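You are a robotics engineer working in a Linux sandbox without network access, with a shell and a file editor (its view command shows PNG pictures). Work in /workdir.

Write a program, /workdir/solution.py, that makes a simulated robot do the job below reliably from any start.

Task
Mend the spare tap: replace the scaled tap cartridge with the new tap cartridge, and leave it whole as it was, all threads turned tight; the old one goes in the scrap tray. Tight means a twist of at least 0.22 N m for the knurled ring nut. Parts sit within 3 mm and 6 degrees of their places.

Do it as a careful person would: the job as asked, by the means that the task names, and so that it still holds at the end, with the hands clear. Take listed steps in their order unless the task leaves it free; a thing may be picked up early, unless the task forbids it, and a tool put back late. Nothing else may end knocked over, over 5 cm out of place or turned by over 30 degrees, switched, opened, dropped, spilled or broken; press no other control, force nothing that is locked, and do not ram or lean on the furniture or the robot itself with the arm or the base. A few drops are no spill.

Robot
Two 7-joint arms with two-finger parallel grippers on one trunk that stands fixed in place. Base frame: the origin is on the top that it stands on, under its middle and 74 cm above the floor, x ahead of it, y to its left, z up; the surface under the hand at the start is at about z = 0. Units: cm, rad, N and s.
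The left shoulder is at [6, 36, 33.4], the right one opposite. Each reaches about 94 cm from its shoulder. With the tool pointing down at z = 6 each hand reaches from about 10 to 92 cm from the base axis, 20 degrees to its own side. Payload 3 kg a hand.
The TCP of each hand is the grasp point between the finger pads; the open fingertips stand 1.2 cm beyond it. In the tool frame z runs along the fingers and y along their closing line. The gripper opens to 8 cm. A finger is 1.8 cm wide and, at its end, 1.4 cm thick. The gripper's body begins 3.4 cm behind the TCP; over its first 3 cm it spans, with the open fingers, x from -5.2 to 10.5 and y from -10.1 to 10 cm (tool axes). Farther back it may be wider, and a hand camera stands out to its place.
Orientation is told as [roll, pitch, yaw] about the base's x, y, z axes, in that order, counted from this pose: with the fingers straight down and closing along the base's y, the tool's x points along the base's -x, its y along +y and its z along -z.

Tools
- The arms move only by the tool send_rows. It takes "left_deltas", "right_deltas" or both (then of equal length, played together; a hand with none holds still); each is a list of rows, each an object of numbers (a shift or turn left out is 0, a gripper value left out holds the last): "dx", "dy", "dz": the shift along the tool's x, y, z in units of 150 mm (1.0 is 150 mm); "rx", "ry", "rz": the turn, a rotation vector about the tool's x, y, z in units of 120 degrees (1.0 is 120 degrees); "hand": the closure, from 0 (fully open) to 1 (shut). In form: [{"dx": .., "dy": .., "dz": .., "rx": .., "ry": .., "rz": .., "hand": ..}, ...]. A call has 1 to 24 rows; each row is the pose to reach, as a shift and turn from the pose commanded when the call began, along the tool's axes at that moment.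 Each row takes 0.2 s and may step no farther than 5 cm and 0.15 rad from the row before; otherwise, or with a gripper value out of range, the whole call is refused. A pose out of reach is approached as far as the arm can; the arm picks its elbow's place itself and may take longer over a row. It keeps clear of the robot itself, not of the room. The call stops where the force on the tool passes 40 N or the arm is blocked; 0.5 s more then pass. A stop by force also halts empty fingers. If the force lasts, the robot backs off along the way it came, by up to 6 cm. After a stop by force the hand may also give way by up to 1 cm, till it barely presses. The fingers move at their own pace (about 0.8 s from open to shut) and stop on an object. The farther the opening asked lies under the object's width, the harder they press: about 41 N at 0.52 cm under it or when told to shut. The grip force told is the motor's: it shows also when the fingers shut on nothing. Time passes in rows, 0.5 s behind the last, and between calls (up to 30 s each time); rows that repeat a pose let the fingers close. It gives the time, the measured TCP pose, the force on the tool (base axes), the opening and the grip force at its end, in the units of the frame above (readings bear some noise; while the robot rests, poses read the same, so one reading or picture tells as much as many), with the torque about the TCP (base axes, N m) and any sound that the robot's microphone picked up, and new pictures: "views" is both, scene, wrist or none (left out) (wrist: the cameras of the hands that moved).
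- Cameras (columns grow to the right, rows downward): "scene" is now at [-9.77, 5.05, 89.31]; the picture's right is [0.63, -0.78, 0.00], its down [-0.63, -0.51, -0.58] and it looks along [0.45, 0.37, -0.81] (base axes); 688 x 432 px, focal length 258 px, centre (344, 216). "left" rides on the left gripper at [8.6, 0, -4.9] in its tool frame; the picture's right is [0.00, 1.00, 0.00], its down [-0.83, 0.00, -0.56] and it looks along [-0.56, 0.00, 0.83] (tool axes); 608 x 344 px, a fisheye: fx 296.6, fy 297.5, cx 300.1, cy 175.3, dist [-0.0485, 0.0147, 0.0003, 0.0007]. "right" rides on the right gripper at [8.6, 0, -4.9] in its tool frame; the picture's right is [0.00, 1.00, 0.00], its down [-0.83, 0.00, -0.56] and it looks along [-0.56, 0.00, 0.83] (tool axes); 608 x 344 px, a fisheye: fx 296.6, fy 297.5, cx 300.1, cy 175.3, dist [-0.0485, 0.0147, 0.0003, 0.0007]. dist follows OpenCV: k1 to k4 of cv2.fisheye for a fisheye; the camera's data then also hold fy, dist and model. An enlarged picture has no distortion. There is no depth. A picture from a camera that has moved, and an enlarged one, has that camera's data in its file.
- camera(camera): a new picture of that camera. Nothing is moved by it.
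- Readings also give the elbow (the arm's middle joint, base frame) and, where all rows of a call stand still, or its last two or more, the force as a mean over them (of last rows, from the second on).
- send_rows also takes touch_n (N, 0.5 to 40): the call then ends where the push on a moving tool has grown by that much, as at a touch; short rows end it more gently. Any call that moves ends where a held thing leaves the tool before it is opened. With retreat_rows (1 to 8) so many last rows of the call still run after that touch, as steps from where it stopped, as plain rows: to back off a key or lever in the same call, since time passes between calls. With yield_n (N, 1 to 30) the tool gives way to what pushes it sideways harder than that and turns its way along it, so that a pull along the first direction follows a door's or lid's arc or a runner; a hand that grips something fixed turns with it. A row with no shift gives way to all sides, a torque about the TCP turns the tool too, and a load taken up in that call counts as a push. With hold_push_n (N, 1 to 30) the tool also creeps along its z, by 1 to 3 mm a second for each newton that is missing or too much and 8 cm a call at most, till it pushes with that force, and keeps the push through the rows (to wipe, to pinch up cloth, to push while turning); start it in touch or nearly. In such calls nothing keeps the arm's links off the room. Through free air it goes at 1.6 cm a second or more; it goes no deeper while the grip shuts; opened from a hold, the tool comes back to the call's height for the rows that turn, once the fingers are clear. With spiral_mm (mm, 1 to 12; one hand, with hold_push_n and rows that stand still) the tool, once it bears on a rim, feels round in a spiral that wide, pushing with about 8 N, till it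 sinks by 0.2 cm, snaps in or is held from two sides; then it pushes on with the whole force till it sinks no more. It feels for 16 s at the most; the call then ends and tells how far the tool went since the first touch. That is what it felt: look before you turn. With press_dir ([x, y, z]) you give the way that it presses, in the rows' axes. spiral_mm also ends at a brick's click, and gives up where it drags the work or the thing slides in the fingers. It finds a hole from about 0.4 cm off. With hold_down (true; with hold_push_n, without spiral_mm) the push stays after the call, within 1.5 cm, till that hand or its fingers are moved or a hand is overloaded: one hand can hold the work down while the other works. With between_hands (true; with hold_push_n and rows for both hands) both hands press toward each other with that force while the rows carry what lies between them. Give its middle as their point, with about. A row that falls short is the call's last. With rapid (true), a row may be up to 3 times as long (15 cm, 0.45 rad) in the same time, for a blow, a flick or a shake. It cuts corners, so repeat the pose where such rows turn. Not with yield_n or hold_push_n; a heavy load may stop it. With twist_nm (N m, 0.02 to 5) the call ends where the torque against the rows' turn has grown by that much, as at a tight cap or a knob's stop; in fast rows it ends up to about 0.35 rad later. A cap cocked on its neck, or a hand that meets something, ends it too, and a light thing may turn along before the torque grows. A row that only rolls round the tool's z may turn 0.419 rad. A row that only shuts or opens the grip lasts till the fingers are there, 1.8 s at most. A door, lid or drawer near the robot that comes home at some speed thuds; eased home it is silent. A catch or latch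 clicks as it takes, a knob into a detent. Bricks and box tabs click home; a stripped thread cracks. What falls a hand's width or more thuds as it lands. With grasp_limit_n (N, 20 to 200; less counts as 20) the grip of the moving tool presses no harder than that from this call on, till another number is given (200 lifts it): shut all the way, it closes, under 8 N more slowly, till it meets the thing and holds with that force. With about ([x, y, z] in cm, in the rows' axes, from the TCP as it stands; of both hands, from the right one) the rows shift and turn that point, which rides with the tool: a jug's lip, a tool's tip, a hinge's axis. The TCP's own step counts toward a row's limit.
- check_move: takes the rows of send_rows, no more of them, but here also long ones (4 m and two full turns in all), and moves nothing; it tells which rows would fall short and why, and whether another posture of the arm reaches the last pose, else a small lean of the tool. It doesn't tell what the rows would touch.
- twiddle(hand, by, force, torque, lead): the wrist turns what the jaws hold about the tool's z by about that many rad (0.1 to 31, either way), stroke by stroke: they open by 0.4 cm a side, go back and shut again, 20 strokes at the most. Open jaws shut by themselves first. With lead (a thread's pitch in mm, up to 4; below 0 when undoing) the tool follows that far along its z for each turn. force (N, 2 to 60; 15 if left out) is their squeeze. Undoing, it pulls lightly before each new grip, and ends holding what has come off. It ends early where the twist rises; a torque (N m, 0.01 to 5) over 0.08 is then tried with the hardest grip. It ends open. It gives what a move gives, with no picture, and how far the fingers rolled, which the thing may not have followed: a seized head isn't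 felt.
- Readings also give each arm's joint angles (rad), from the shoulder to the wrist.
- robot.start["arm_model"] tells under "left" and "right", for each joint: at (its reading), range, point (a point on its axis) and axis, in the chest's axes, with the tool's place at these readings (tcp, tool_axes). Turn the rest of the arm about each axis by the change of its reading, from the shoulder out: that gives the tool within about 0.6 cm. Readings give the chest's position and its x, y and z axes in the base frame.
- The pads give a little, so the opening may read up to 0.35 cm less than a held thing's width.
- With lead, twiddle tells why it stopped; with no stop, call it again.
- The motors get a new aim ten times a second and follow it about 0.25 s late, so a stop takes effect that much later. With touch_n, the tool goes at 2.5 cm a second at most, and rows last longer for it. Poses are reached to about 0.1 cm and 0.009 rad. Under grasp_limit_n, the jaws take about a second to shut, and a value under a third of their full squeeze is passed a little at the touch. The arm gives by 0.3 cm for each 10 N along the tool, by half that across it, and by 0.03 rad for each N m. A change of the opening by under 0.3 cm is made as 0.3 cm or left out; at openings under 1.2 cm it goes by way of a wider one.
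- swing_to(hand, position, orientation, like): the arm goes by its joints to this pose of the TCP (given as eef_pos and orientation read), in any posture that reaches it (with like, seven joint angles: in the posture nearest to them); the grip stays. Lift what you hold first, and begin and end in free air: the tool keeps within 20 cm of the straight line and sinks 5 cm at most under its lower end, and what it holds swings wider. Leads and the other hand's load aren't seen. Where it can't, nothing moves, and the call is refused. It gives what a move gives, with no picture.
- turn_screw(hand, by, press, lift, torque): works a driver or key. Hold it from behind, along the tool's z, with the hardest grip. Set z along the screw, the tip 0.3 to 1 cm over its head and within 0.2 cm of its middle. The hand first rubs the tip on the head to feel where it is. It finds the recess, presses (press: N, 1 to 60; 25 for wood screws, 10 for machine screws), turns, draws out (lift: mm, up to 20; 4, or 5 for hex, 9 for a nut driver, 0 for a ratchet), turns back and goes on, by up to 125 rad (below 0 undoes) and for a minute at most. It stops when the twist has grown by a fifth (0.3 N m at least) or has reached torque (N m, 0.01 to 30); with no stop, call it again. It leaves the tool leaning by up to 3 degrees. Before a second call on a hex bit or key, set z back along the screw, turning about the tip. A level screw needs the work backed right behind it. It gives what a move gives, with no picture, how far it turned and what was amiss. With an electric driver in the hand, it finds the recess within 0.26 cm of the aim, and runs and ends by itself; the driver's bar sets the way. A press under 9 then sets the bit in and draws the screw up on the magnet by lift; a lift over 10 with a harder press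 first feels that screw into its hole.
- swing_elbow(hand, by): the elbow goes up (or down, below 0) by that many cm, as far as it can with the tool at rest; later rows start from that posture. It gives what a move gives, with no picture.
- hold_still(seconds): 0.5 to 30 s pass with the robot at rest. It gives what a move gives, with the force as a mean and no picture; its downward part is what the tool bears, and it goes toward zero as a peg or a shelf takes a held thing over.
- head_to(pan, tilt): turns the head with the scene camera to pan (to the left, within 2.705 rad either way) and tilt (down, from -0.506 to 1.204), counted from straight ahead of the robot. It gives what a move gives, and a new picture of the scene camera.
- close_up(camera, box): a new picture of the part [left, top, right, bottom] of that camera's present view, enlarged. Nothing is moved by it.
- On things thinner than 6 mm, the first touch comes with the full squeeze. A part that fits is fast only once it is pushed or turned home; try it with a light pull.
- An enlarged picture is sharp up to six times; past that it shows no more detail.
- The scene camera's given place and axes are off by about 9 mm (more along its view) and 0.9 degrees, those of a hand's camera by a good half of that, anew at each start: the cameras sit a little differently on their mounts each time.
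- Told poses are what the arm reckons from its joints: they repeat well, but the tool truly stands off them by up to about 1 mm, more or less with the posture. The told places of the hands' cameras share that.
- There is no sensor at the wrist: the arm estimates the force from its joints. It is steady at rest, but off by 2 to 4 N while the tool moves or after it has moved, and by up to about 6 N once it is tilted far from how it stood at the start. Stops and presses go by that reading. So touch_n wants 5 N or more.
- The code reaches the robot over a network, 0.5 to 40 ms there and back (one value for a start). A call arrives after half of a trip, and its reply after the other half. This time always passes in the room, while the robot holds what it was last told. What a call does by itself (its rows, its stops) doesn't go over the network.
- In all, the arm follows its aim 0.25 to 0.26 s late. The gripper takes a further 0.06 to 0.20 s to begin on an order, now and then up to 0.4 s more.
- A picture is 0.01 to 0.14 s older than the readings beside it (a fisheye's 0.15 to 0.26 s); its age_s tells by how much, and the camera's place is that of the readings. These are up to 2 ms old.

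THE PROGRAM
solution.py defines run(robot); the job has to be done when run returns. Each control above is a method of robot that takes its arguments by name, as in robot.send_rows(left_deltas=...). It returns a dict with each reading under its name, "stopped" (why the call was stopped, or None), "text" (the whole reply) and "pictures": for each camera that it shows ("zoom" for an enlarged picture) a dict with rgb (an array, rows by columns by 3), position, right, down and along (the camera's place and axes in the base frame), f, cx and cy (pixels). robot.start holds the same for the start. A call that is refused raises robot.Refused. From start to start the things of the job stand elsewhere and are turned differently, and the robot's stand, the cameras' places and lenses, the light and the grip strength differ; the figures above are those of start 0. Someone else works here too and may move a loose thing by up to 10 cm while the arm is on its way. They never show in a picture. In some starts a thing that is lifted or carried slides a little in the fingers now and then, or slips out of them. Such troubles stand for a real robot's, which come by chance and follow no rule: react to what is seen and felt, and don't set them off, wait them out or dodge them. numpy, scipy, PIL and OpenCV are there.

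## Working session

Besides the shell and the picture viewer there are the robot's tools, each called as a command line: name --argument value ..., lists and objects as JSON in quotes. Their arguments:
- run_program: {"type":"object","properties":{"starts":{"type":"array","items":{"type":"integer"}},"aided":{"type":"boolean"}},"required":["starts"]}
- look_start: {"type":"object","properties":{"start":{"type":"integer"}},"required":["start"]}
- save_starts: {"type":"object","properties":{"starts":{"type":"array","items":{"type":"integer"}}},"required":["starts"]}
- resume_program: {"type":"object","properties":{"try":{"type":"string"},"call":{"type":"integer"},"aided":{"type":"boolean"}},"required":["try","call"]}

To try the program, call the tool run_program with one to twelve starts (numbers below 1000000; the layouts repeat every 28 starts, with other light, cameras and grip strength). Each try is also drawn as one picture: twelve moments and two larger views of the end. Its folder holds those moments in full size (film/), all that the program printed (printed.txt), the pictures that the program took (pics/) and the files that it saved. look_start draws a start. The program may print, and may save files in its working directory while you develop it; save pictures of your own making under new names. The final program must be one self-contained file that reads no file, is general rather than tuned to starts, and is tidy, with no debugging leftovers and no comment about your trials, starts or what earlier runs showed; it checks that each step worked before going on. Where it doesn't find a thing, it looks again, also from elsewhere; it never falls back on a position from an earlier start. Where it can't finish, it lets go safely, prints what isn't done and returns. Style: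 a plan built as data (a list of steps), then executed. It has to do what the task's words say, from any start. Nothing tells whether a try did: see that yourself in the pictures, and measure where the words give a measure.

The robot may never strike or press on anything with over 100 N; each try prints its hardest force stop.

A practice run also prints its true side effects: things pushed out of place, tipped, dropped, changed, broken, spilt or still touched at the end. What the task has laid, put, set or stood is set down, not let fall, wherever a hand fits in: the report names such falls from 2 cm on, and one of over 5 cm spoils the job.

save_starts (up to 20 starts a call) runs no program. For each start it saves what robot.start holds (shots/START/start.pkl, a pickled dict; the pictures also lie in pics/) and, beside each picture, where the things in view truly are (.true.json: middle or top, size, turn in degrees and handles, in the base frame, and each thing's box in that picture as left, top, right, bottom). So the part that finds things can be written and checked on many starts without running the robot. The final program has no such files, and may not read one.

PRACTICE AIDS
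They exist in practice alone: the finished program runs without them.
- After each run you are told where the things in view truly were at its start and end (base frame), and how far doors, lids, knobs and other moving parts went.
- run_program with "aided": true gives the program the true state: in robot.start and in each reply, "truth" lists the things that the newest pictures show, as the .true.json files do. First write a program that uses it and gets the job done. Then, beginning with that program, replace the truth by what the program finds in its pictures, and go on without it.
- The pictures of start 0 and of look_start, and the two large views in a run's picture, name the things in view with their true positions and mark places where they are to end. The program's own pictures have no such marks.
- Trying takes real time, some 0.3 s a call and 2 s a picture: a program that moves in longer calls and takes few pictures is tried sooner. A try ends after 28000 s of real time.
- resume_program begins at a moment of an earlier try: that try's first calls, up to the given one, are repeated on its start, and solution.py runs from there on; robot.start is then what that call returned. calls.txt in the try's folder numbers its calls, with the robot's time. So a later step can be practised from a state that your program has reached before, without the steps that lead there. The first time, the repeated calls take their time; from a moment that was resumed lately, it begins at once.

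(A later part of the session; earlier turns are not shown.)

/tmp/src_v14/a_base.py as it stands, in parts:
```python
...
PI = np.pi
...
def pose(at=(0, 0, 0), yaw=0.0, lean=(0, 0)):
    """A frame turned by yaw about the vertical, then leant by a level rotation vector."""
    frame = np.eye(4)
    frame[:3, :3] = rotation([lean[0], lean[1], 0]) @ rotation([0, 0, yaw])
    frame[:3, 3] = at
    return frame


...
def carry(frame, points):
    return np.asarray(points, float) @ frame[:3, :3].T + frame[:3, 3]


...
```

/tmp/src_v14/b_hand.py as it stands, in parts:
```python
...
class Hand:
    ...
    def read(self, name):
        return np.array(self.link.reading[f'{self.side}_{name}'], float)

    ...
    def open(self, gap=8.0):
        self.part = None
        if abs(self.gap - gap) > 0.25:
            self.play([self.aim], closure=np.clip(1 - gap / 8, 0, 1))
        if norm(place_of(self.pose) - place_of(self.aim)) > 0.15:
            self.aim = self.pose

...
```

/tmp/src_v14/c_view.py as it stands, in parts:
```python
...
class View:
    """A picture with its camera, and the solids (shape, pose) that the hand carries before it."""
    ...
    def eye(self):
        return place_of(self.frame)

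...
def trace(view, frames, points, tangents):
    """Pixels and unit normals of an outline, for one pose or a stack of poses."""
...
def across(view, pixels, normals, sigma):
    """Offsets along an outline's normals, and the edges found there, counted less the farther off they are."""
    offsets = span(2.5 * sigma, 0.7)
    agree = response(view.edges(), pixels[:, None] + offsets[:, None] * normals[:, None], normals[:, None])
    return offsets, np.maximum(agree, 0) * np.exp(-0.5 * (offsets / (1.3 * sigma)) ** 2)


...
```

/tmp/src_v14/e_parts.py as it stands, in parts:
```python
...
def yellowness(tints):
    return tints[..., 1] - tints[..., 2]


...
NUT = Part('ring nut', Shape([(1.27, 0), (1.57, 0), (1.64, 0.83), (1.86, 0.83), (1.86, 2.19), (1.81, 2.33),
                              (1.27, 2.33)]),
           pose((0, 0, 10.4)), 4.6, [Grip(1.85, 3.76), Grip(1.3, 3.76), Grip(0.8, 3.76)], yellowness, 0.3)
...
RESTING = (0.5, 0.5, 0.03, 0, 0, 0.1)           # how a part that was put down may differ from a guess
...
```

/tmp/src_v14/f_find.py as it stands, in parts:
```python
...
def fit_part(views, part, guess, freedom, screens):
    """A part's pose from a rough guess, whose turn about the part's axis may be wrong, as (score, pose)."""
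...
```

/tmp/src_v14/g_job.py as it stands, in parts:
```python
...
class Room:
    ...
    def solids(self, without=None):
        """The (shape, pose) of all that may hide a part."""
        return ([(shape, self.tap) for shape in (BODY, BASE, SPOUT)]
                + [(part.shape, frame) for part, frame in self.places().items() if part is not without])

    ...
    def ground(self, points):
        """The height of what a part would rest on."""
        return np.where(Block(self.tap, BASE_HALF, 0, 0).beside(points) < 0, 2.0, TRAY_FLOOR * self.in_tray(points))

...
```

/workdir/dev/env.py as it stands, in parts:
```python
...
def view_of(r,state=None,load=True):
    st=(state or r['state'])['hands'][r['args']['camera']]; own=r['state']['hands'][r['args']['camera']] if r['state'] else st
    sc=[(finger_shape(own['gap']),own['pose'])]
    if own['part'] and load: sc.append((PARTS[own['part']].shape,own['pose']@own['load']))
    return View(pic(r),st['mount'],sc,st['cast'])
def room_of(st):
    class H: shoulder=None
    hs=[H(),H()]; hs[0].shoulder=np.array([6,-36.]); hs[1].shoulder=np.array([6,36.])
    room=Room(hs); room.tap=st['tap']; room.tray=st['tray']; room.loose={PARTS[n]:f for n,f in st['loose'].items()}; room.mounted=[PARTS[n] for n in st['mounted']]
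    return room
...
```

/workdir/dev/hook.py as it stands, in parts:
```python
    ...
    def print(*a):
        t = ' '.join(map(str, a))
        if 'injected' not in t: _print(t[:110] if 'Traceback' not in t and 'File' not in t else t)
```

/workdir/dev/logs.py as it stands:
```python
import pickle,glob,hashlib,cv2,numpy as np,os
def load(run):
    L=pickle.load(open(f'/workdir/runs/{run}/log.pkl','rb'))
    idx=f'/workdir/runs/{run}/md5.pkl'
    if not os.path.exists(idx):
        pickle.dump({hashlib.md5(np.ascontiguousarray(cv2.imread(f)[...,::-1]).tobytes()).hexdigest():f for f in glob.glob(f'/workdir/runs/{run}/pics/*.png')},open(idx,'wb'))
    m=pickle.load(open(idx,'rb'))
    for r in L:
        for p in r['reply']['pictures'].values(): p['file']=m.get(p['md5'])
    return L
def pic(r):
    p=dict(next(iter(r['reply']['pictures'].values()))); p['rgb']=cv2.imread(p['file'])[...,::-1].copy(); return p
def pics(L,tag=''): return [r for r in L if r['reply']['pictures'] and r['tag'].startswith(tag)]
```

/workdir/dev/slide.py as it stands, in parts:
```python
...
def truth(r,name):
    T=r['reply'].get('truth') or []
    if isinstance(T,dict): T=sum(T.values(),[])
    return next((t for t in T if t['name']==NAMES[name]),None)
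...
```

View /tmp/p.png

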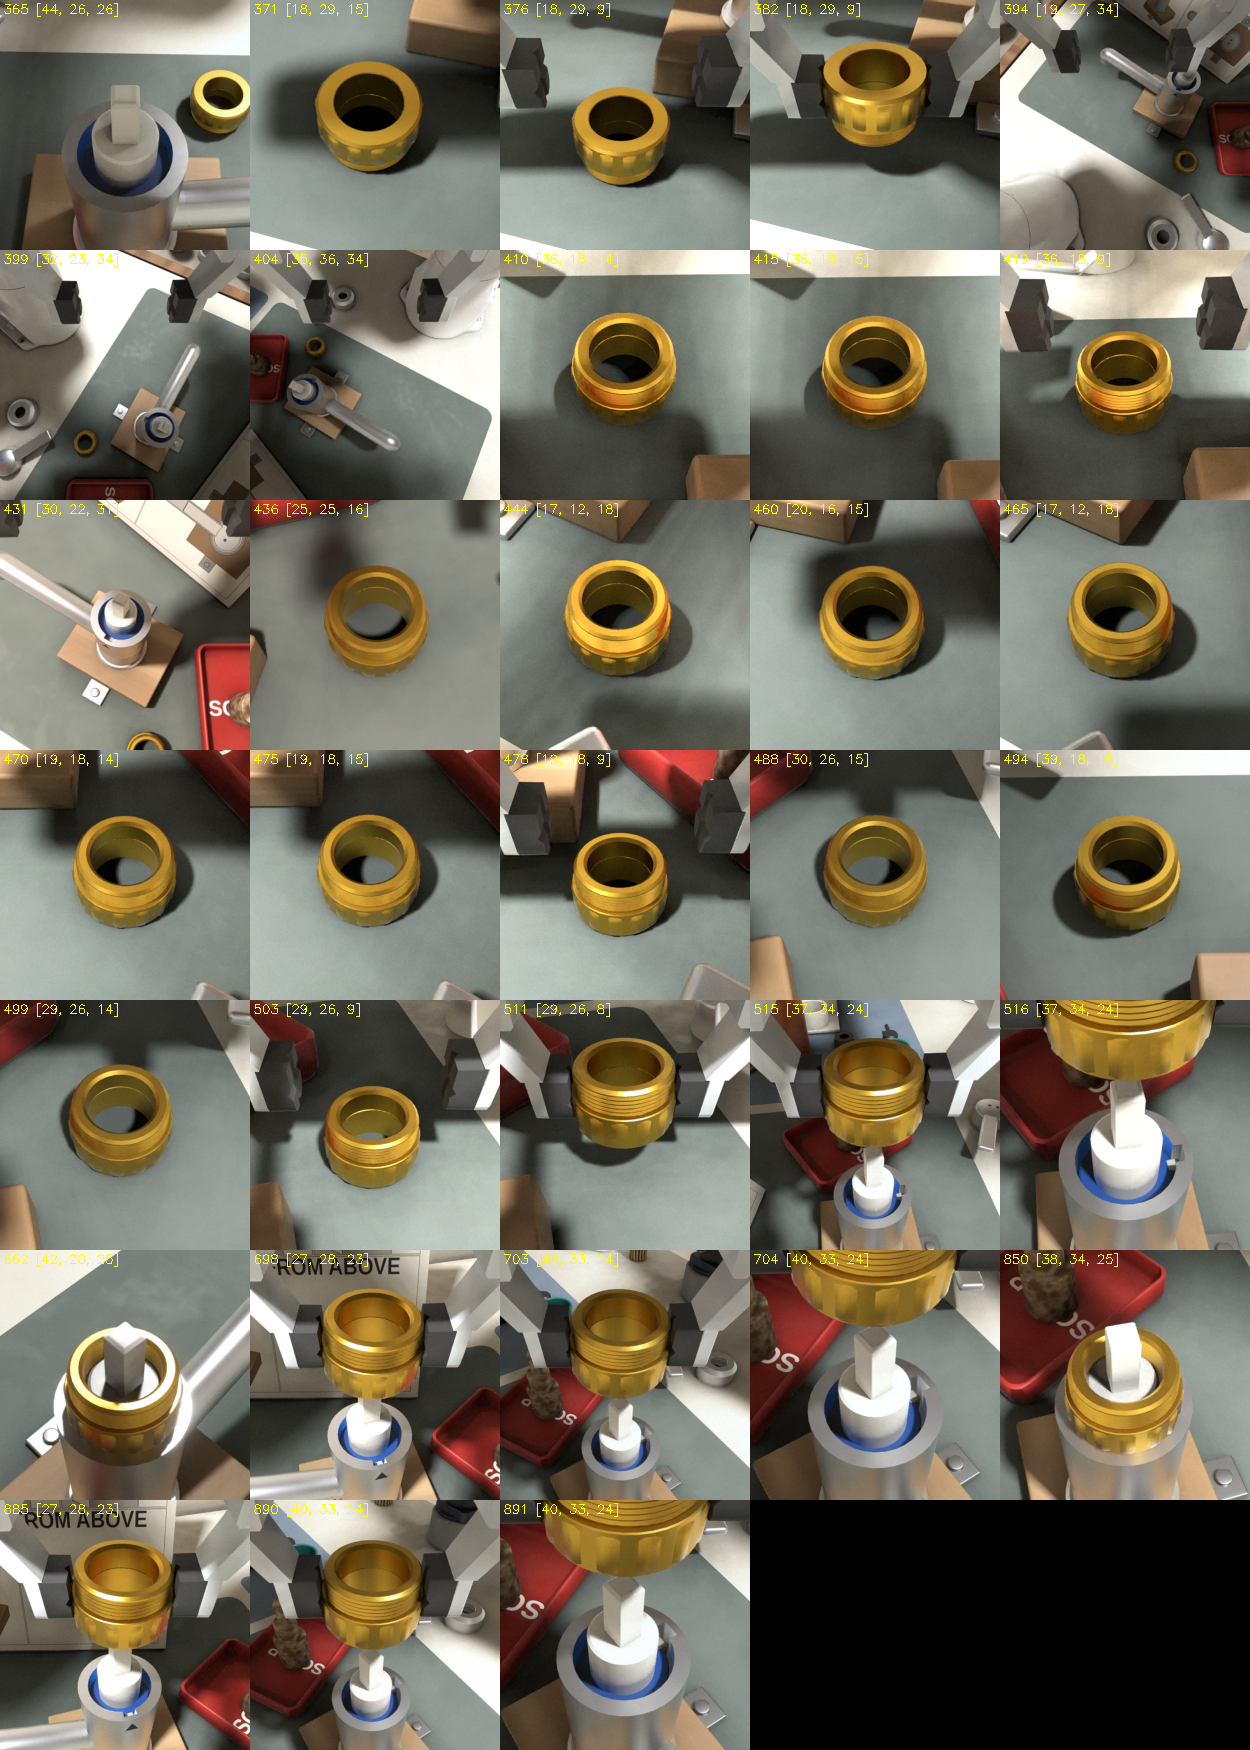

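```bash
cd /workdir; ls -l --time-style=full-iso runs/046*/calls.txt | awk '{print $7,$9}'; ls -l --time-style=full-iso runs/046*/solution.py | awk '{print $7,$9}'; nproc; sed -n 30,279p src/c_view.py; cat dev/env.py; cat dev/t_sight.py
```

```text
00:00:00.000000000 runs/046_start139/calls.txt
00:00:00.000000000 runs/046_start147/calls.txt
00:00:00.000000000 runs/046_start148/calls.txt
00:00:00.000000000 runs/046_start149/calls.txt
00:00:00.000000000 runs/046_start150/calls.txt
00:00:00.000000000 runs/046_start151/calls.txt
00:00:00.000000000 runs/046_start152/calls.txt
00:00:00.000000000 runs/046_start153/calls.txt
00:00:00.000000000 runs/046_start154/calls.txt
00:00:00.000000000 runs/046_start155/calls.txt
00:00:00.000000000 runs/046_start156/calls.txt
00:00:00.000000000 runs/046_start157/calls.txt
17:31:39.734762106 runs/046_start139/solution.py
17:32:14.425820969 runs/046_start147/solution.py
17:31:40.471674093 runs/046_start148/solution.py
17:32:13.509097793 runs/046_start149/solution.py
17:32:10.722520810 runs/046_start150/solution.py
17:31:40.669674935 runs/046_start151/solution.py
17:31:11.583658901 runs/046_start152/solution.py
17:31:10.844229222 runs/046_start153/solution.py
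17:32:14.319955023 runs/046_start154/solution.py
17:31:13.211619035 runs/046_start155/solution.py
17:31:13.277547752 runs/046_start156/solution.py
17:31:38.059056048 runs/046_start157/solution.py
2
    values = cv2.remap(image, padded, None, cv2.INTER_LINEAR).reshape(-1, *image.shape[2:])
    return values[:len(flat)].reshape(*pixels.shape[:-1], *image.shape[2:])


class View:
    """A picture with its camera, and the solids (shape, pose) that the hand carries before it."""

    def __init__(self, picture, mount=np.eye(4), screens=(), cast=(0, 0, 0)):
        self.rgb = np.asarray(picture['rgb'], np.uint8)
        self.told = told_frame(picture)
        self.frame = self.told @ mount
        self.screens, self.cast = list(screens), np.float32(cast)
        self.f = picture['f']
        self.focal = np.array([picture['f'], picture.get('fy', picture['f'])])
        self.centre = np.array([picture['cx'], picture['cy']])
        self.bend = picture['dist'] if picture.get('model') == 'fisheye' else None
        self.fields = {}

    @property
    def eye(self):
        return place_of(self.frame)

    def project(self, points):
        local = (points - self.eye) @ self.frame[:3, :3]
        if self.bend is None:
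            return local[..., :2] / np.maximum(local[..., 2:], 1e-3) * self.focal + self.centre
        off = np.hypot(local[..., :1], local[..., 1:2]) + 1e-9
        angle = np.arctan2(off, local[..., 2:])
        angle = angle * np.polyval([*self.bend[::-1], 1], angle * angle)
        return local[..., :2] * angle / off * self.focal + self.centre

    def shows(self, pixels):
        return np.all((pixels > 3) & (pixels < np.array(self.rgb.shape[1::-1]) - 4), axis=-1)

    def scale_at(self, point):
        """Pixels for each cm at a point."""
        depth = norm(point - self.eye)
        return self.f / (depth if self.bend is not None else max((point - self.eye) @ self.frame[:3, 2], 1.0))

    @cached_property
    def shade(self):
        """Logarithmic colours, in which a shadow changes all channels alike."""
        return np.log(blur(self.rgb.astype(np.float32), 1.0) + 12)

    @cached_property
    def tints(self):
        """The same without the colour cast of camera and light."""
        return self.shade - self.cast

    @cached_property
    def red(self):
        """1 where the picture has the colour of the scrap tray."""
        red, green, blue = np.moveaxis(self.shade, 2, 0)
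        return np.clip((red - green - np.abs(green - blue) - 0.2) * 5, 0, 1)

    @cached_property
    def detail(self):
        grey = self.shade.mean(2)
        return grey - blur(grey, 2.5)

    @cached_property
    def clear(self):
        """1 where the picture shows the room, 0 at its dark rim and on the screens."""
        mask = (self.rgb.max(2) > 3).astype(np.uint8)
        mask = cv2.morphologyEx(mask, cv2.MORPH_CLOSE, disc(6))
        for shape, at in self.screens:
            for piece in shape.pieces:
                corners = self.project(carry(at, piece))
                cv2.fillConvexPoly(mask, cv2.convexHull(np.clip(corners, -3000, 3000).astype(np.int32)), 0)
        return cv2.erode(mask, disc(8), borderValue=0).astype(np.float32)

    def edges(self, sigma=0):
        """Edge strength (0 to 1) times the doubled direction of the edge's normal, spread by sigma pixels."""
        if not self.fields:
            du, dv = (cv2.Sobel(self.shade, cv2.CV_32F, *order, scale=1 / 8) for order in ((1, 0), (0, 1)))
            field = np.dstack([(du * du - dv * dv).sum(2), 2 * (du * dv).sum(2)])
            size = norm(field, axis=2) + 1e-12
            steep = np.sqrt(size)
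            crest = (steep / cv2.dilate(steep, disc(2))) ** 4
            floor = max(3.5 * np.median(steep), 0.012)
            self.fields[0] = field * (crest / (size + floor ** 2))[..., None].astype(np.float32)
        if sigma not in self.fields:
            self.fields[sigma] = blur(self.fields[0], sigma) * np.float32(np.hypot(sigma, 0.7) / 0.7)
        return self.fields[sigma]

    def discount(self, solids):
        """Weaken the edges of known solids (shape, pose), so that they are not taken for something else."""
        weight = np.ones(self.rgb.shape[:2], np.float32)
        for shape, at in solids:
            radius = int(np.ceil(0.17 * self.scale_at(place_of(at))))
            for pixel in self.project(carry(at, shape.outline(self, at, 5000, solids)[0])):
                cv2.circle(weight, np.rint(pixel).astype(int).tolist(), radius, 0.2, -1)
        self.fields = {0: self.edges() * weight[..., None]}


# ---------------------------------------------------------------- shapes, and fitting them to pictures

class Shape:
    """A solid made of a turned profile, (radius, height) from the foot round the outside, and of boxes.

    rings are further level circles, (centre, radius), that show on it.
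    """

    CELL = 0.02

    def __init__(self, profile=(), boxes=(), rings=(), step=0.15):
        self.profile = np.array(profile, float).reshape(-1, 2)
        self.boxes = [(frame, inv(frame), np.array(half)) for frame, half in boxes]
        self.section = np.zeros((1, 1), np.uint8)
        points, tangents, rings, self.flanks = [], [], list(rings), np.zeros((0, 4))
        if len(profile):
            self.section = np.zeros((self.profile.max(0)[::-1] / self.CELL + 4).astype(int), np.uint8)
            cv2.fillPoly(self.section, [np.rint(self.profile / self.CELL + [0, 1]).astype(np.int32)], 1)
            self.section = cv2.erode(self.section, disc(2))
            sides = np.roll(self.profile, -1, 0) - self.profile
            slopes = np.arctan2(sides[:, 1], sides[:, 0])
            for (radius, height), side, slope, before in zip(self.profile, sides, slopes, np.roll(slopes, 1)):
                for part in np.arange(0.5, max(norm(side) / step, 1)) / max(np.ceil(norm(side) / step), 1):
                    flank = [*((radius, height) + part * side), np.sin(slope), -np.cos(slope)]
                    self.flanks = np.vstack([self.flanks, flank])
                if radius > 0 and abs(wrap(slope - before)) > 0.4:
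                    rings.append(((0, 0, height), radius))
        for centre, radius in rings:
            ring = np.exp(2j * PI * np.linspace(0, 1, max(int(2 * PI * radius / step), 20), endpoint=False))
            points.append(np.stack([ring.real, ring.imag, np.zeros(len(ring))], 1) * radius + centre)
            tangents.append(np.stack([-ring.imag, ring.real, np.zeros(len(ring))], 1))
        self.pieces = [np.concatenate(points)] if points else []
        for frame, _, half in self.boxes:
            self.pieces.append(carry(frame, grid(*[(-size, size) for size in half])))
            for axis in range(3):
                lines = [span(half[k] - step / 2, step) if k == axis else [-half[k], half[k]] for k in range(3)]
                points.append(carry(frame, grid(*lines)))
                tangents.append(np.tile(frame[:3, axis], (len(points[-1]), 1)))
        self.creases = np.concatenate(points), np.concatenate(tangents)
        self.reach = norm(self.creases[0], axis=1).max()

    def holds(self, points):
        cell = np.rint(np.stack([points[..., 2] / self.CELL + 1, np.hypot(points[..., 0], points[..., 1]) / self.CELL]))
        rows, columns = (np.clip(index, 0, size - 1).astype(int) for index, size in zip(cell, self.section.shape))
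        inside = self.section[rows, columns] > 0
        for _, back, half in self.boxes:
            inside |= np.all(np.abs(carry(back, points)) < half - 0.02, axis=-1)
        return inside

    def hides(self, points, eye):
        toward = (eye - points) / norm(eye - points, axis=1, keepdims=True)
        nearest = -np.sum(points * toward, 1)
        close = norm(points + nearest[:, None] * toward, axis=1) < self.reach + 0.5
        steps = np.maximum(nearest[close, None] - self.reach, 0) + np.arange(0, 2 * self.reach, 0.17)
        hidden = np.zeros(len(points), bool)
        hidden[close] = self.holds(points[close, None] + steps[..., None] * toward[close, None]).any(1)
        return hidden

    def outline(self, view, frame, most=1000, screens=()):
        """Points and tangents, in the shape's frame, of the edges that a view would show."""
        eye = carry(inv(frame), view.eye)
        radius, height, out, up = self.flanks[np.abs(self.flanks[:, 2]) > 0.05].T
        cosine = (radius - up * (eye[2] - height) / out) / max(np.hypot(*eye[:2]), 1e-6)
        points, tangents = [self.creases[0]], [self.creases[1]]
        for sign in (1, -1):
            side = np.exp(1j * (np.arctan2(eye[1], eye[0]) + sign * np.arccos(np.clip(cosine, -1, 1))))
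            limb = np.stack([radius * side.real, radius * side.imag, height], 1)
            along = np.cross(np.stack([out * side.real, out * side.imag, up], 1), eye - limb)
            points.append(limb[np.abs(cosine) < 1])
            tangents.append((along / norm(along, axis=1, keepdims=True))[np.abs(cosine) < 1])
        points, tangents = np.concatenate(points), np.concatenate(tangents)
        every = max(len(points) // (2 * most), 1)
        points, tangents = points[::every], tangents[::every]
        ray = (eye - points) / norm(eye - points, axis=1, keepdims=True)
        seen = view.shows(view.project(carry(frame, points))) & (np.abs(np.sum(ray * tangents, 1)) < 0.93)
        for shape, at in [(self, frame), *view.screens, *screens]:
            seen[seen] = ~shape.hides(carry(inv(at) @ frame, points[seen]), carry(inv(at), view.eye))
        return points[seen], tangents[seen]


class Group:
    """Shapes that keep their places in one frame, among other solids (shape, pose) that may hide them."""

    def __init__(self, members, screens=()):
        self.members, self.screens = list(members), list(screens)

    def outline(self, view, frame, most=1000):
        points, tangents = [], []
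        for shape, at in self.members:
            others = [(other, frame @ place) for other, place in self.members if other is not shape]
            own, along = shape.outline(view, frame @ at, most, others + self.screens)
            points.append(carry(at, own))
            tangents.append(along @ at[:3, :3].T)
        return np.concatenate(points), np.concatenate(tangents)


def trace(view, frames, points, tangents):
    """Pixels and unit normals of an outline, for one pose or a stack of poses."""
    turned = np.swapaxes(frames[..., :3, :3], -1, -2)
    placed = points @ turned + frames[..., None, :3, 3]
    pixels = view.project(placed)
    along = view.project(placed + 0.02 * tangents @ turned) - pixels
    return pixels, along[..., ::-1] * [1, -1] / (norm(along, axis=-1, keepdims=True) + 1e-9)


def response(field, pixels, normals):
    """How well the picture's edges at the pixels agree with the normals."""
    value = sample(field, pixels)
    u, v = normals[..., 0], normals[..., 1]
    return np.minimum(value[..., 0] * (u * u - v * v) + value[..., 1] * 2 * u * v, 1.0)


def across(view, pixels, normals, sigma):
    """Offsets along an outline's normals, and the edges found there, counted less the farther off they are."""
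    offsets = span(2.5 * sigma, 0.7)
    agree = response(view.edges(), pixels[:, None] + offsets[:, None] * normals[:, None], normals[:, None])
    return offsets, np.maximum(agree, 0) * np.exp(-0.5 * (offsets / (1.3 * sigma)) ** 2)


def weakest_side(view, shape, frame):
    """An outline's score in the direction in which it is poorest: low where it merely lies along some stripes."""
    pixels, normals = trace(view, frame, *shape.outline(view, frame))
    found = across(view, pixels, normals, 1.0)[1].max(1)
    return eigvalsh(normals.T * found @ normals, normals.T @ normals + 5 * np.eye(2))[0]


def refine(views, shape, frame, freedom, pivot=None, reach=0.3):
    """Draw a pose onto the pictures' edges; gives it with a score from 0 to 1.

    freedom: how far it may shift along and turn about the axes of pivot (its own frame if left out).
    """
    pivot = frame if pivot is None else pivot
    freedom, change, local = np.array(freedom, float), np.zeros(6), inv(pivot) @ frame
    free = np.flatnonzero(freedom)
    for number, width in enumerate(np.geomspace(reach, 0.02, 9)):
        if number % 3 == 0:
            outlines = [shape.outline(view, frame) for view in views]
        slopes, misses, found = [np.diag(1 / freedom[free])], [-change[free] / freedom[free]], []
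        for view, outline in zip(views, outlines):
            scale = view.scale_at(place_of(frame))
            sigma = max(width * scale, 1.0)
            pixels, normals = trace(view, frame, *outline)
            offsets, agree = across(view, pixels, normals, sigma)
            weight = agree ** 4 + 1e-12
            found.append(agree.max(1))
            trust = found[-1] / (4 * sigma)
            moved = np.stack([pivot @ nudge(change + 1e-3 * np.eye(6)[k]) @ local for k in free])
            slopes.append(trust[:, None] * np.sum((trace(view, moved, *outline)[0] - pixels) * normals, -1).T * 1e3)
            misses.append(trust * (weight @ offsets) / weight.sum(1))
        change[free] += np.linalg.lstsq(np.concatenate(slopes), np.concatenate(misses), rcond=None)[0]
        frame = pivot @ nudge(change) @ local
    found = np.concatenate(found)
    return frame, found.sum() / (len(found) + 15)


import sys, pickle, numpy as np, cv2
sys.path.insert(0,'/workdir/dev')
from logs import *; from mont import mont
_src=''.join(open(f'/workdir/src/{f}.py').read() for f in 'a_base c_view d_room e_parts b_hand f_find g_job'.split())
exec(compile(_src,'solution','exec'))
np.set_printoptions(precision=2,suppress=True,linewidth=200)
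PARTS={p.name:p for p in (HANDLE,DOME,NUT,NEW,OLD)}
def evs(run): return pickle.load(open(f'/workdir/runs/{run}/ev.pkl','rb'))
def view_of(r,state=None,load=True):
    st=(state or r['state'])['hands'][r['args']['camera']]; own=r['state']['hands'][r['args']['camera']] if r['state'] else st
    sc=[(finger_shape(own['gap']),own['pose'])]
    if own['part'] and load: sc.append((PARTS[own['part']].shape,own['pose']@own['load']))
    return View(pic(r),st['mount'],sc,st['cast'])
def room_of(st):
    class H: shoulder=None
    hs=[H(),H()]; hs[0].shoulder=np.array([6,-36.]); hs[1].shoulder=np.array([6,36.])
    room=Room(hs); room.tap=st['tap']; room.tray=st['tray']; room.loose={PARTS[n]:f for n,f in st['loose'].items()}; room.mounted=[PARTS[n] for n in st['mounted']]
    return room
def draw(view,items,crop=None,gain=None,up=1):
    gain=gain or max(1,min(3,110/max(view.rgb.mean(),1)))
    im=np.clip(view.rgb[...,::-1]*float(gain),0,255).astype(np.uint8).copy()
    if up>1: im=cv2.resize(im,None,fx=up,fy=up,interpolation=cv2.INTER_CUBIC)
    allp=[]
    for (shape,frame),col in zip(items,[(0,255,0),(255,0,255),(0,255,255),(255,255,0)]*5):
        px=(view.project(carry(frame,shape.outline(view,frame)[0]))+0.5)*up-0.5; allp.append(px)
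        for u,v in px: cv2.circle(im,(int(round(u*16)),int(round(v*16))),14,col,-1,cv2.LINE_AA,4)
    if crop and allp and len(np.concatenate(allp)):
        px=np.concatenate(allp); c=(px.min(0)+px.max(0))/2; h=(px.max(0)-px.min(0)).max()/2*1.15+10
        im=cv2.getRectSubPix(im,(int(2*h),int(2*h)),tuple(map(float,c))); im=cv2.resize(im,(crop,crop),interpolation=cv2.INTER_AREA)
    return cv2.rotate(im,cv2.ROTATE_180)
def sheet(path,ims,S=320,labels=None):
    out=[]
    for i,im in enumerate(ims):
        k=S/max(im.shape[:2]); im=cv2.resize(im,None,fx=k,fy=k,interpolation=cv2.INTER_AREA); c=np.zeros((S,S,3),np.uint8); c[:im.shape[0],:im.shape[1]]=im[:S,:S]
        if labels: cv2.putText(c,labels[i],(3,13),0,0.42,(0,255,255),1)
        out.append(c)
    W=max(1,min(len(out),1300//S))
    while len(out)%W: out.append(out[0]*0)
    cv2.imwrite(path,np.vstack([np.hstack(out[i:i+W]) for i in range(0,len(out),W)]))
class Fake:
    class Refused(Exception): pass
    def __init__(self,start): self.start=start
    def check_move(self,**k): return dict(text='every row is in reach')
def job_at(run,n):
    L=load(run); layout=int(run.split('start')[1])%28
    job=Job(Fake(pickle.load(open(f'/workdir/shots/{layout}/start.pkl','rb'))))
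    k=n-1
    while 'left_eef_pos' not in L[k]['reply']: k-=1
    job.link.reading=L[k]['reply']; st=L[min(n,len(L)-1)]['state']; room=job.room
    room.tap=st['tap']; room.tray=st['tray']; room.loose={PARTS[n]:f for n,f in st['loose'].items()}; room.mounted=[PARTS[n] for n in st['mounted']]
    R=pickle.load(open(f'/workdir/runs/{run}/room.pkl','rb')); room.bare=R['bare']; room.plan=Plan(place_of(room.tap),36,0.5)
    if R['pts'] is not None: room.clutter=[Heap(R['pts'],0.5)]
    for h in job.hands:
        s=st['hands'][h.side]; h.aim=h.pose; h.mount=s['mount']; h.part=s['part'] and PARTS[s['part']]; h.load=s['load']; h.width=s['gap']
    return job
"""Replay logged sight_part calls."""
exec(open('/workdir/dev/env.py').read())
from slide import truth
import glob,os,multiprocessing as mp
cv2.setNumThreads(1)
def middle(part,f): return carry(f,(3.37,0,1.65) if part is HANDLE else part.middle if not part.keyed else (0,0,4.2))
def work(run):
    L=load(run); out=[]; R=pickle.load(open(f"/workdir/runs/{run}/room.pkl",'rb')); heap=[Heap(R['pts'],0.5)] if R['pts'] is not None else []
    for r in L:
        last=r['tag'].split('/')[-1]
        if r['name']=='close_up' and last.startswith('sight_part'):
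            part=PARTS[last.split(':')[2]]; room=room_of(r['state']); room.clutter=heap; views=[view_of(r)]
            known=room.loose[part]; mid=carry(known,part.middle); solids=room.solids(part)
            rest=pose(-mid*[1,1,0]-room.ground(mid)*UP)@known
            s,f=max((fit_part(views,part,g,RESTING,solids) for g in [known]+guess_part(views,room,part,mid,2.5,[rest])),key=lambda x:x[0])
            t=truth(r,part.name)
            out.append((run,r['n'],part.name,s,f,t,norm(middle(part,f)-t['centre']) if t else 99,norm(middle(part,known)-t['centre']) if t else 99))
    return out
if __name__=='__main__':
    runs=sorted(os.path.basename(p) for pre in sys.argv[2:] for p in glob.glob(f'/workdir/runs/{pre}*'))
    with mp.Pool(2) as p: out=sum(p.map(work,runs,1),[])
    pickle.dump(out,open(sys.argv[1],'wb'))
```

```bash
cd /workdir; cat > dev/t_flip.py <<'E'
exec(open('/workdir/dev/env.py').read())
from slide import truth
import glob,os,json,multiprocessing as mp
from PIL import Image
cv2.setNumThreads(1)
RAD=np.arange(1.1,2.05,0.05)
def profile(view,frame):
    centre=pose((*carry(frame,NUT.middle)[:2],carry(frame,NUT.middle)[2]+1.165))
    ring=np.exp(1j*np.linspace(0,2*PI,60,endpoint=False)); d=np.c_[ring.real,ring.imag,0*ring.real]; t=np.c_[-ring.imag,ring.real,0*ring.real]
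    return np.array([across(view,*trace(view,centre,r*d,t),1.0)[1].max(1).mean() for r in RAD])
def both(view,mid,solids,free=RESTING):
    out=[]
    for rest in (NUT.rests[0],NUT.rests[-1]):
        out.append(max((fit_part([view],NUT,pose(mid*[1,1,0]+[dx,dy,mid[2]-1.165])@rest,free,solids) for dx,dy in((0,0),)),key=score_of))
    return out
def own(n):
    f=f'/workdir/runs/046_start150/pics/{n}_zoom'; j=json.load(open(f+'.json')); j['rgb']=np.array(Image.open(f+'.png').convert('RGB'))
    v=View(j); y=yellowness(v.shade)>0.7; vv,uu=np.nonzero(y); c=np.array([(uu.min()+uu.max())/2,(vv.min()+vv.max())/2])
    if n in(444,460,465,470,475,478,488,494,499,503,410,415,419,436,371,376,218,224):
        k,lab,st,ce=cv2.connectedComponentsWithStats(np.uint8(y)); b=st[1+st[1:,4].argmax()]; c=b[:2]+b[2:4]/2
    ray=v.frame[:3,:3]@np.r_[(c-v.centre)/v.focal,1]; mid=v.eye+ray*(1.165-v.eye[2])/ray[2]
    fits=both(v,mid,[],(0.5,0.5,0.3,0,0,0.1))
    return ('150',n,n>400,v,fits)
def logged(a):
    run,n=a; r=LOGS[run][n-1]; room=room_of(r['state']); v=view_of(r); t=truth(r,'ring nut')
    return (run,n,t['tilt']>90,v,both(v,np.array([*t['centre'][:2],room.ground(np.array(t['centre']))+1.165]),room.solids(NUT)))
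jobs=[];LOGS={}
for p in sorted(glob.glob('/workdir/runs/04[0-3]*')+glob.glob('/workdir/runs/03[4-8]*')):
    run=os.path.basename(p)
    if not os.path.exists(p+'/log.pkl'): continue
    L=load(run)
    for r in L:
        last=r['tag'].split('/')[-1]
        if r['name']=='close_up' and last.startswith('sight_part') and 'ring nut' in last:
            t=truth(r,'ring nut')
            if t and (t['tilt']<4 or t['tilt']>176) and t['centre'][2]<2: jobs.append((run,r['n'],t['tilt']>90)); LOGS[run]=L
up=[j[:2] for j in jobs if not j[2]]; dn=[j[:2] for j in jobs if j[2]]
print(len(up),len(dn))
with mp.Pool(2) as p:
    res=p.map(own,[218,224,371,376,410,415,419,436,444,460,465,470,475,478,488,494,499,503])+p.map(logged,dn[::max(1,len(dn)//30)]+up[::max(1,len(up)//45)])
for r in res: r[3].fields={}; [r[3].__dict__.pop(k,None) for k in('shade','tints','red','clear','detail')]
pickle.dump(res,open('/tmp/flip.pkl','wb'))
print(' '*34,' '.join('%3d'%round(r*100) for r in RAD))
for run,n,fl,v,fits in sorted(res,key=lambda r:r[2]):
    print('%-13s %4d %d %.2f %.2f %s '%(run[:13],n,fl,fits[0][0],fits[1][0],'X' if (fits[1][0]>fits[0][0])!=fl else ' '),' '.join('%3d'%(100*x) for x in profile(v,fits[0][1])))
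E
time timeout 200 python dev/t_flip.py
```

```text
248 31
                                   110 115 120 125 130 135 140 145 150 155 160 165 170 175 180 185 190 195 200
150            218 0 0.06 0.09 X    9   9   9  12  12  12  11   9   8   8   7   6   5   5   5   4   4   3   3
150            224 0 0.30 0.25     26  22  17  24  11   2   4   3   3   3  14  26  22  23  28  11  14  13   7
150            371 0 0.23 0.21      5  30  59  11   3   3   3   3   2   3   2   2  25  56  19  20  15  11  11
150            376 0 0.19 0.15      9   7   7   7  13  15  17  20  13  10   9   9   9  10  15  11   4   7  10
034_start22    866 0 0.43 0.22      9   8  14  54  37   5   3   4   3   3   2   3   3   2  43  39  18  21  14
034_start22    939 0 0.44 0.19      6   7  21  50  35   5   1   1   1   1   1   2   2  14  60  32  11  11  15
034_start24   1319 0 0.00 0.00      0   0   0   0   0   0   0   0   0   0   0   0   0   0   0   0   0   0   0
034_start24   1369 0 0.44 0.19     11  20  31  36  45  12   5   5   3   3   3   3   4  17  65  34  11  13  17
034_start73   1104 0 0.39 0.19      8  10  26  54  26   1   0   0   0   1   0   0   0   8  51  30  13  14  17
034_start76    552 0 0.43 0.23      5   4  10  42  33   3   4   5   4   4   4   3   4   3  45  26  32  23  11
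035_start101   260 0 0.35 0.19      5   3  23  61  24   1   1   1   1   1   1   1   1   1  24  36  18  27  13
035_start77    150 0 0.42 0.19      4   4  24  46  38   1   1   2   2   2   2   2   1   2  44  32  11  26  11
035_start78    299 0 0.43 0.19      8  13  34  60  23   2   1   1   0   1   1   0   2  10  52  37  19  11  17
035_start80    267 0 0.42 0.22      6  10  11  57  39   4   5   3   3   3   2   2   2   2  30  53  23  16  11
035_start82    148 0 0.45 0.21      7   7  18  53  25   2   3   2   2   2   3   4   3   5  58  25  18  21  10
035_start83    151 0 0.41 0.19      6   5  22  51  23   2   1   1   2   1   1   2   2   3  49  30  19  22   8
035_start86    424 0 0.43 0.25      7  13  37  58  23   6  13  12  10   8   7   5   3   9  61  37  15  15  18
035_start87    209 0 0.36 0.18      5   7   6  60  26   3   1   1   1   1   1   1   1   1  18  42  22  25  13
035_start92    516 0 0.38 0.26     16  16  40  36  17   3   5   3   2   3   4   4   5  34  46  39  40  11   6
035_start92    557 0 0.36 0.19      5   5  20  49  27   6   3   4   4   3   5   3   4  12  54  30  14   8  11
036_start89    261 0 0.37 0.22      4   5  21  52  43   6   2   3   4   4   2   3   3   5  36  37  21  25  17
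036_start91    148 0 0.49 0.22     10  10   8  57  40   2   1   1   1   1   1   1   1   1  40  54  22  19  10
036_start93    267 0 0.49 0.22      6   7  32  68  23   2   2   3   4   5   5   7   7   9  62  38  16  17  22
036_start95    244 0 0.47 0.22     13  13  13  76  30   1   0   0   0   0   0   0   0   0  40  56  17  23   9
036_start97    149 0 0.43 0.18      5   4  25  46  34   1   2   3   1   2   1   2   2   3  50  34  14  26  12
036_start99    262 0 0.45 0.21      5   7  25  66  29   3   1   1   1   3   2   1   5  27  60  23  10  12  14
037_start103   155 0 0.45 0.19     11  10  23  73  22   1   1   1   2   2   2   2   2   1  38  59  18  29  11
037_start103   251 0 0.40 0.20      9  19  32  55  30   2   0   1   1   1   0   0   0   7  45  41  19  14  22
037_start106   287 0 0.35 0.15      8   8  25  52  22   2   1   1   1   1   1   1   0   2  29  31  23  26  13
037_start107   280 0 0.00 0.00      6  11  19  32  21   2   1   1   1   1   1   0   0   6  25  27   9   8  16
037_start107   373 0 0.36 0.24      7   6  22  58  12   1   3   6   4   5   4   6   4   6  28  28  33  30   9
037_start107   448 0 0.50 0.21     12  10  13  72  27   0   2   1   1   1   0   1   1   1  48  49  17  30   9
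037_start107   612 0 0.45 0.20      8   6  16  64  25   1   1   2   2   1   2   1   1   1  41  44  23  30  12
037_start107   757 0 0.42 0.19      7   7  24  48  25   1   1   2   1   2   2   2   2   8  48  32  14  24  12
037_start56    153 0 0.47 0.22      6   5  10  53  37   4   1   2   3   2   2   3   2   1  48  36  21  27  11
037_start59    273 0 0.38 0.20      5   5   8  54  31   3   1   1   1   0   0   0   1   1  25  42  18  24  12
037_start88    151 0 0.51 0.22     11  11  28  50  48   4   3   5   5   6   7   4   5   9  66  29  17  31  16
037_start98    260 0 0.37 0.21      9   7  22  62  26   3   2   3   3   4   3   3   4  25  53  21  12  18   8
038_start107   266 0 0.48 0.20      7   5  21  60  29   0   1   0   1   0   1   1   1   1  48  39  20  29  10
038_start110   152 0 0.50 0.22      5   7  22  70  24   0   0   0   0   0   0   0   0   1  45  52  15  26  16
038_start111   277 0 0.41 0.19      6   5  24  66  24   4   1   1   1   1   1   2   2   3  39  45  32  19  19
038_start112   332 0 0.45 0.20      6  11  31  60  29  11   6   5   4   4   3   2   3  17  59  33  13  13  18
038_start114   257 0 0.43 0.23      6   6  15  52  47   9   6   5   7  10   8   7   7   4  56  36  17  17  10
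038_start116   155 0 0.54 0.21     24  20  14  83  20   0   0   0   0   0   0   0   0   2  58  48  23  27  15
038_start116   279 0 0.39 0.19      5  16  35  52  31   2   0   1   1   1   1   0   1  12  51  31  12  18  16
038_start118   273 0 0.44 0.21      5   9  31  48  33   2   5   4   3   3   2   3   3  10  45  34  16  22  14
040_start120   164 0 0.40 0.20     11   6   9  48  45   2   3   3   4   6   7   7   4   4  32  39  23  19  10
040_start121   268 0 0.39 0.15      5  11  30  47  32   8   1   1   2   1   0   1   1   7  50  39  16  16  17
042_start119   211 0 0.53 0.29     13  13   5  50  46   0   1   2   2   1   2   2   1   0  48  41  38  19   7
042_start119   294 0 0.47 0.22      8   6  21  62  41   9   1   1   1   1   1   1   4  23  67  40  16  11  11
042_start119   628 0 0.43 0.20      6   6  30  60  24   3   1   1   2   2   1   1   1  11  63  29  14  13  15
043_start132   809 0 0.44 0.22      8   6  17  57  29   3   2   4   3   4   2   3   2   2  52  37  18  22  12
043_start133   831 0 0.50 0.23      4  11  40  68  30   3   1   1   1   1   1   1   4  24  67  34  12  11  15
043_start136   554 0 0.39 0.20      6   7  28  53  28   1   2   2   2   3   3   3   2   4  30  34  16  17  13
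150            410 1 0.17 0.38     21  27  21  24  11  11  17  16  22  23  15  29  30  25  10   8  16   9  14
150            415 1 0.17 0.40     18  29  22  26  12  11  16  15  19  24  18  28  38  26  11  10  17  10  15
150            419 1 0.18 0.25     17  11  11  27  29  23  14  10  10  13  15   6   8  12  15   6   8   9  13
150            436 1 0.32 0.43     34  31  35  27  44   3   3   1  45  33  25  23   8   9   9  10   9   7  10
150            444 1 0.20 0.40     23  20  17  17  24  18  11  12  22  28  12  17  27  23  16  10  11  14  10
150            460 1 0.26 0.40     28  22  22  22  41   1   2   2  31  34  21  18  12  10   8  11  12  14  11
150            465 1 0.23 0.44     25  23  19  18  23  27  14  11  23  31  15  16  23  24  25  11  11  12  12
150            470 1 0.26 0.37     23  14  18  35  38   1   1   1  40  27  14  18  15   8   6   6   7   8  11
150            475 1 0.27 0.39     24  15  20  35  40   1   1   1  41  27  15  20  17   8   8   7   5   8  11
150            478 1 0.17 0.27     19  14  12  22  35  29  14  11  11  14  15  10  15  18   9   9   8   8   8
150            488 1 0.30 0.41     23  12  17  37  45   6   3   4  37  43  14  20  20   7  10   7   9   9  12
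150            494 1 0.25 0.43     18  30  31  29  17   9  21  23  18  22  18  20  40  23  10   9  10  11  13
150            499 1 0.30 0.41     20  12  16  38  44   3   3   3  37  43  12  18  19   8   9   7   8   9   8
150            503 1 0.20 0.27     13  11  11  18  33  23  11  12  17  18   8  10  16   8   7   9   9   8   6
034_start26   2500 1 0.19 0.27      8  11  31  22  21  22  13   6   5   4  18  30  22  18  16   5   5   3   5
034_start26   2529 1 0.20 0.28     13  24  13  13  26  23  20   7   3  17  21  25  14  12  15   8   6   4   6
034_start26   2534 1 0.16 0.29     23  16  11  20  28  21  18  12  12  22  26  28  18  12  13   8   7   6   6
034_start26   2566 1 0.25 0.28     10  22  27  21  26  17   8  17  17  19  21  15  14  31  27  15   9  11  13
034_start26   2571 1 0.24 0.28      7  18  33  34  18   9  11  11  12  18  24  35  28  31  24  12  10   8   6
034_start26   2588 1 0.21 0.30      7   9  22  43  21  10   9  13  25  11  10  19  36  37  15   7   7   9  11
034_start64    886 1 0.36 0.31 X   10  22  16  33  30  18   6   9  16  12   8  18  16  26  49  21  21  17  14
034_start64    897 1 0.25 0.33      8   9  16  50  29  13  14  22  20  28  16  16  29  36  18   7   8   9   9
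034_start64    901 1 0.22 0.29      7   9  36  41  15   8   9  16  27  24  14  21  34  28  22  13   7   5   4
034_start64    934 1 0.21 0.33     10  12  17  43  29  21  25  20   3  12  34  23  38  38   9   8   6   4   6
034_start64    938 1 0.20 0.31     15  25  21  33  24  18  16  17  15  25  15  27  31  27  20   6   5   6   5
034_start64    946 1 0.19 0.32      7   7  16  38  30  20  25  21   3  12  31  20  38  38   7   5   6   7   9
034_start64    950 1 0.22 0.29      9  20  17  29  27  13  16  19  17  19  19  19  19  34  29   6   5   5   4
034_start64    958 1 0.20 0.33     11  23  16  14  28  45  38   4   1   5  29  40  39   8  13   9   5   6   6
034_start64    962 1 0.20 0.30      8   9  42  40  17  11  10  19  32  22  12  17  34  38  21   9   5   7   6
034_start64    970 1 0.20 0.32      7  13  21  15  23  53  35   3   1   2  26  53  36  13  17   9   5   5   6
034_start64    974 1 0.19 0.28      9   9  36  43  14   6   8  18  23  21  14   9  31  38  23  12   7   4   5
034_start64    991 1 0.22 0.26      8   5  21  46  25   9  11  16  13   9   8  17  37  34  12   7   7   7  10
042_start119    67 1 0.28 0.34      6   7  23  49  34  14  13  15  15  15   9  17  42  41  18   9   9  11  13
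042_start119    72 1 0.28 0.33      8   7  25  49  34  13  11  15  16  11   8  19  41  37  18   9   9  10  12
042_start119    76 1 0.24 0.30      6  16  34  38  21  11  12  20  27  15  13  29  33  41  25  12   7  10  10
043_start133   554 1 0.30 0.31      5   6  29  46  32   8   6  11  33  18   8  27  31  34  28  16   8  10  11
043_start133   566 1 0.43 0.29 X   10  29  22  28  45  17  17  12   3  23  15  21  35  20  52  24   5   7   7
043_start133   576 1 0.31 0.34      5   5  19  52  18  44  43   7   6   4  25  45  32  35  17  15  17  12  13
043_start133   587 1 0.44 0.30 X   36  14  22  58   7  53  25   1   1   1  40  39  17  38  59  26   7   8   6
043_start133   624 1 0.27 0.31      5   5  26  51  26   8   7  13  34  17   7  27  37  37  22  12  13  13  12
043_start133   629 1 0.28 0.31      4   6  27  50  27   8   6  13  34  18   8  26  34  35  24  13  12  12  12
043_start133   633 1 0.27 0.32      7  27  45  41  16   9  19  20  20  21  23  32  27  31  36  25  12  12  12
043_start133   714 1 0.23 0.37     12   7  28  59  13  15  16  23  12  25  17  18  62  32   9  10   9   7  10
043_start133   719 1 0.33 0.35     12  22  32  38  25  10  14  17  16  18  29  36  35  34  38  27  13  12  10
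043_start133   724 1 0.26 0.37      3   7  18  34  47  48  36  22  26  42  51  46  30  19  16  16  19  21  19
real	0m55.473s
user	0m53.558s
sys	0m7.607s
```

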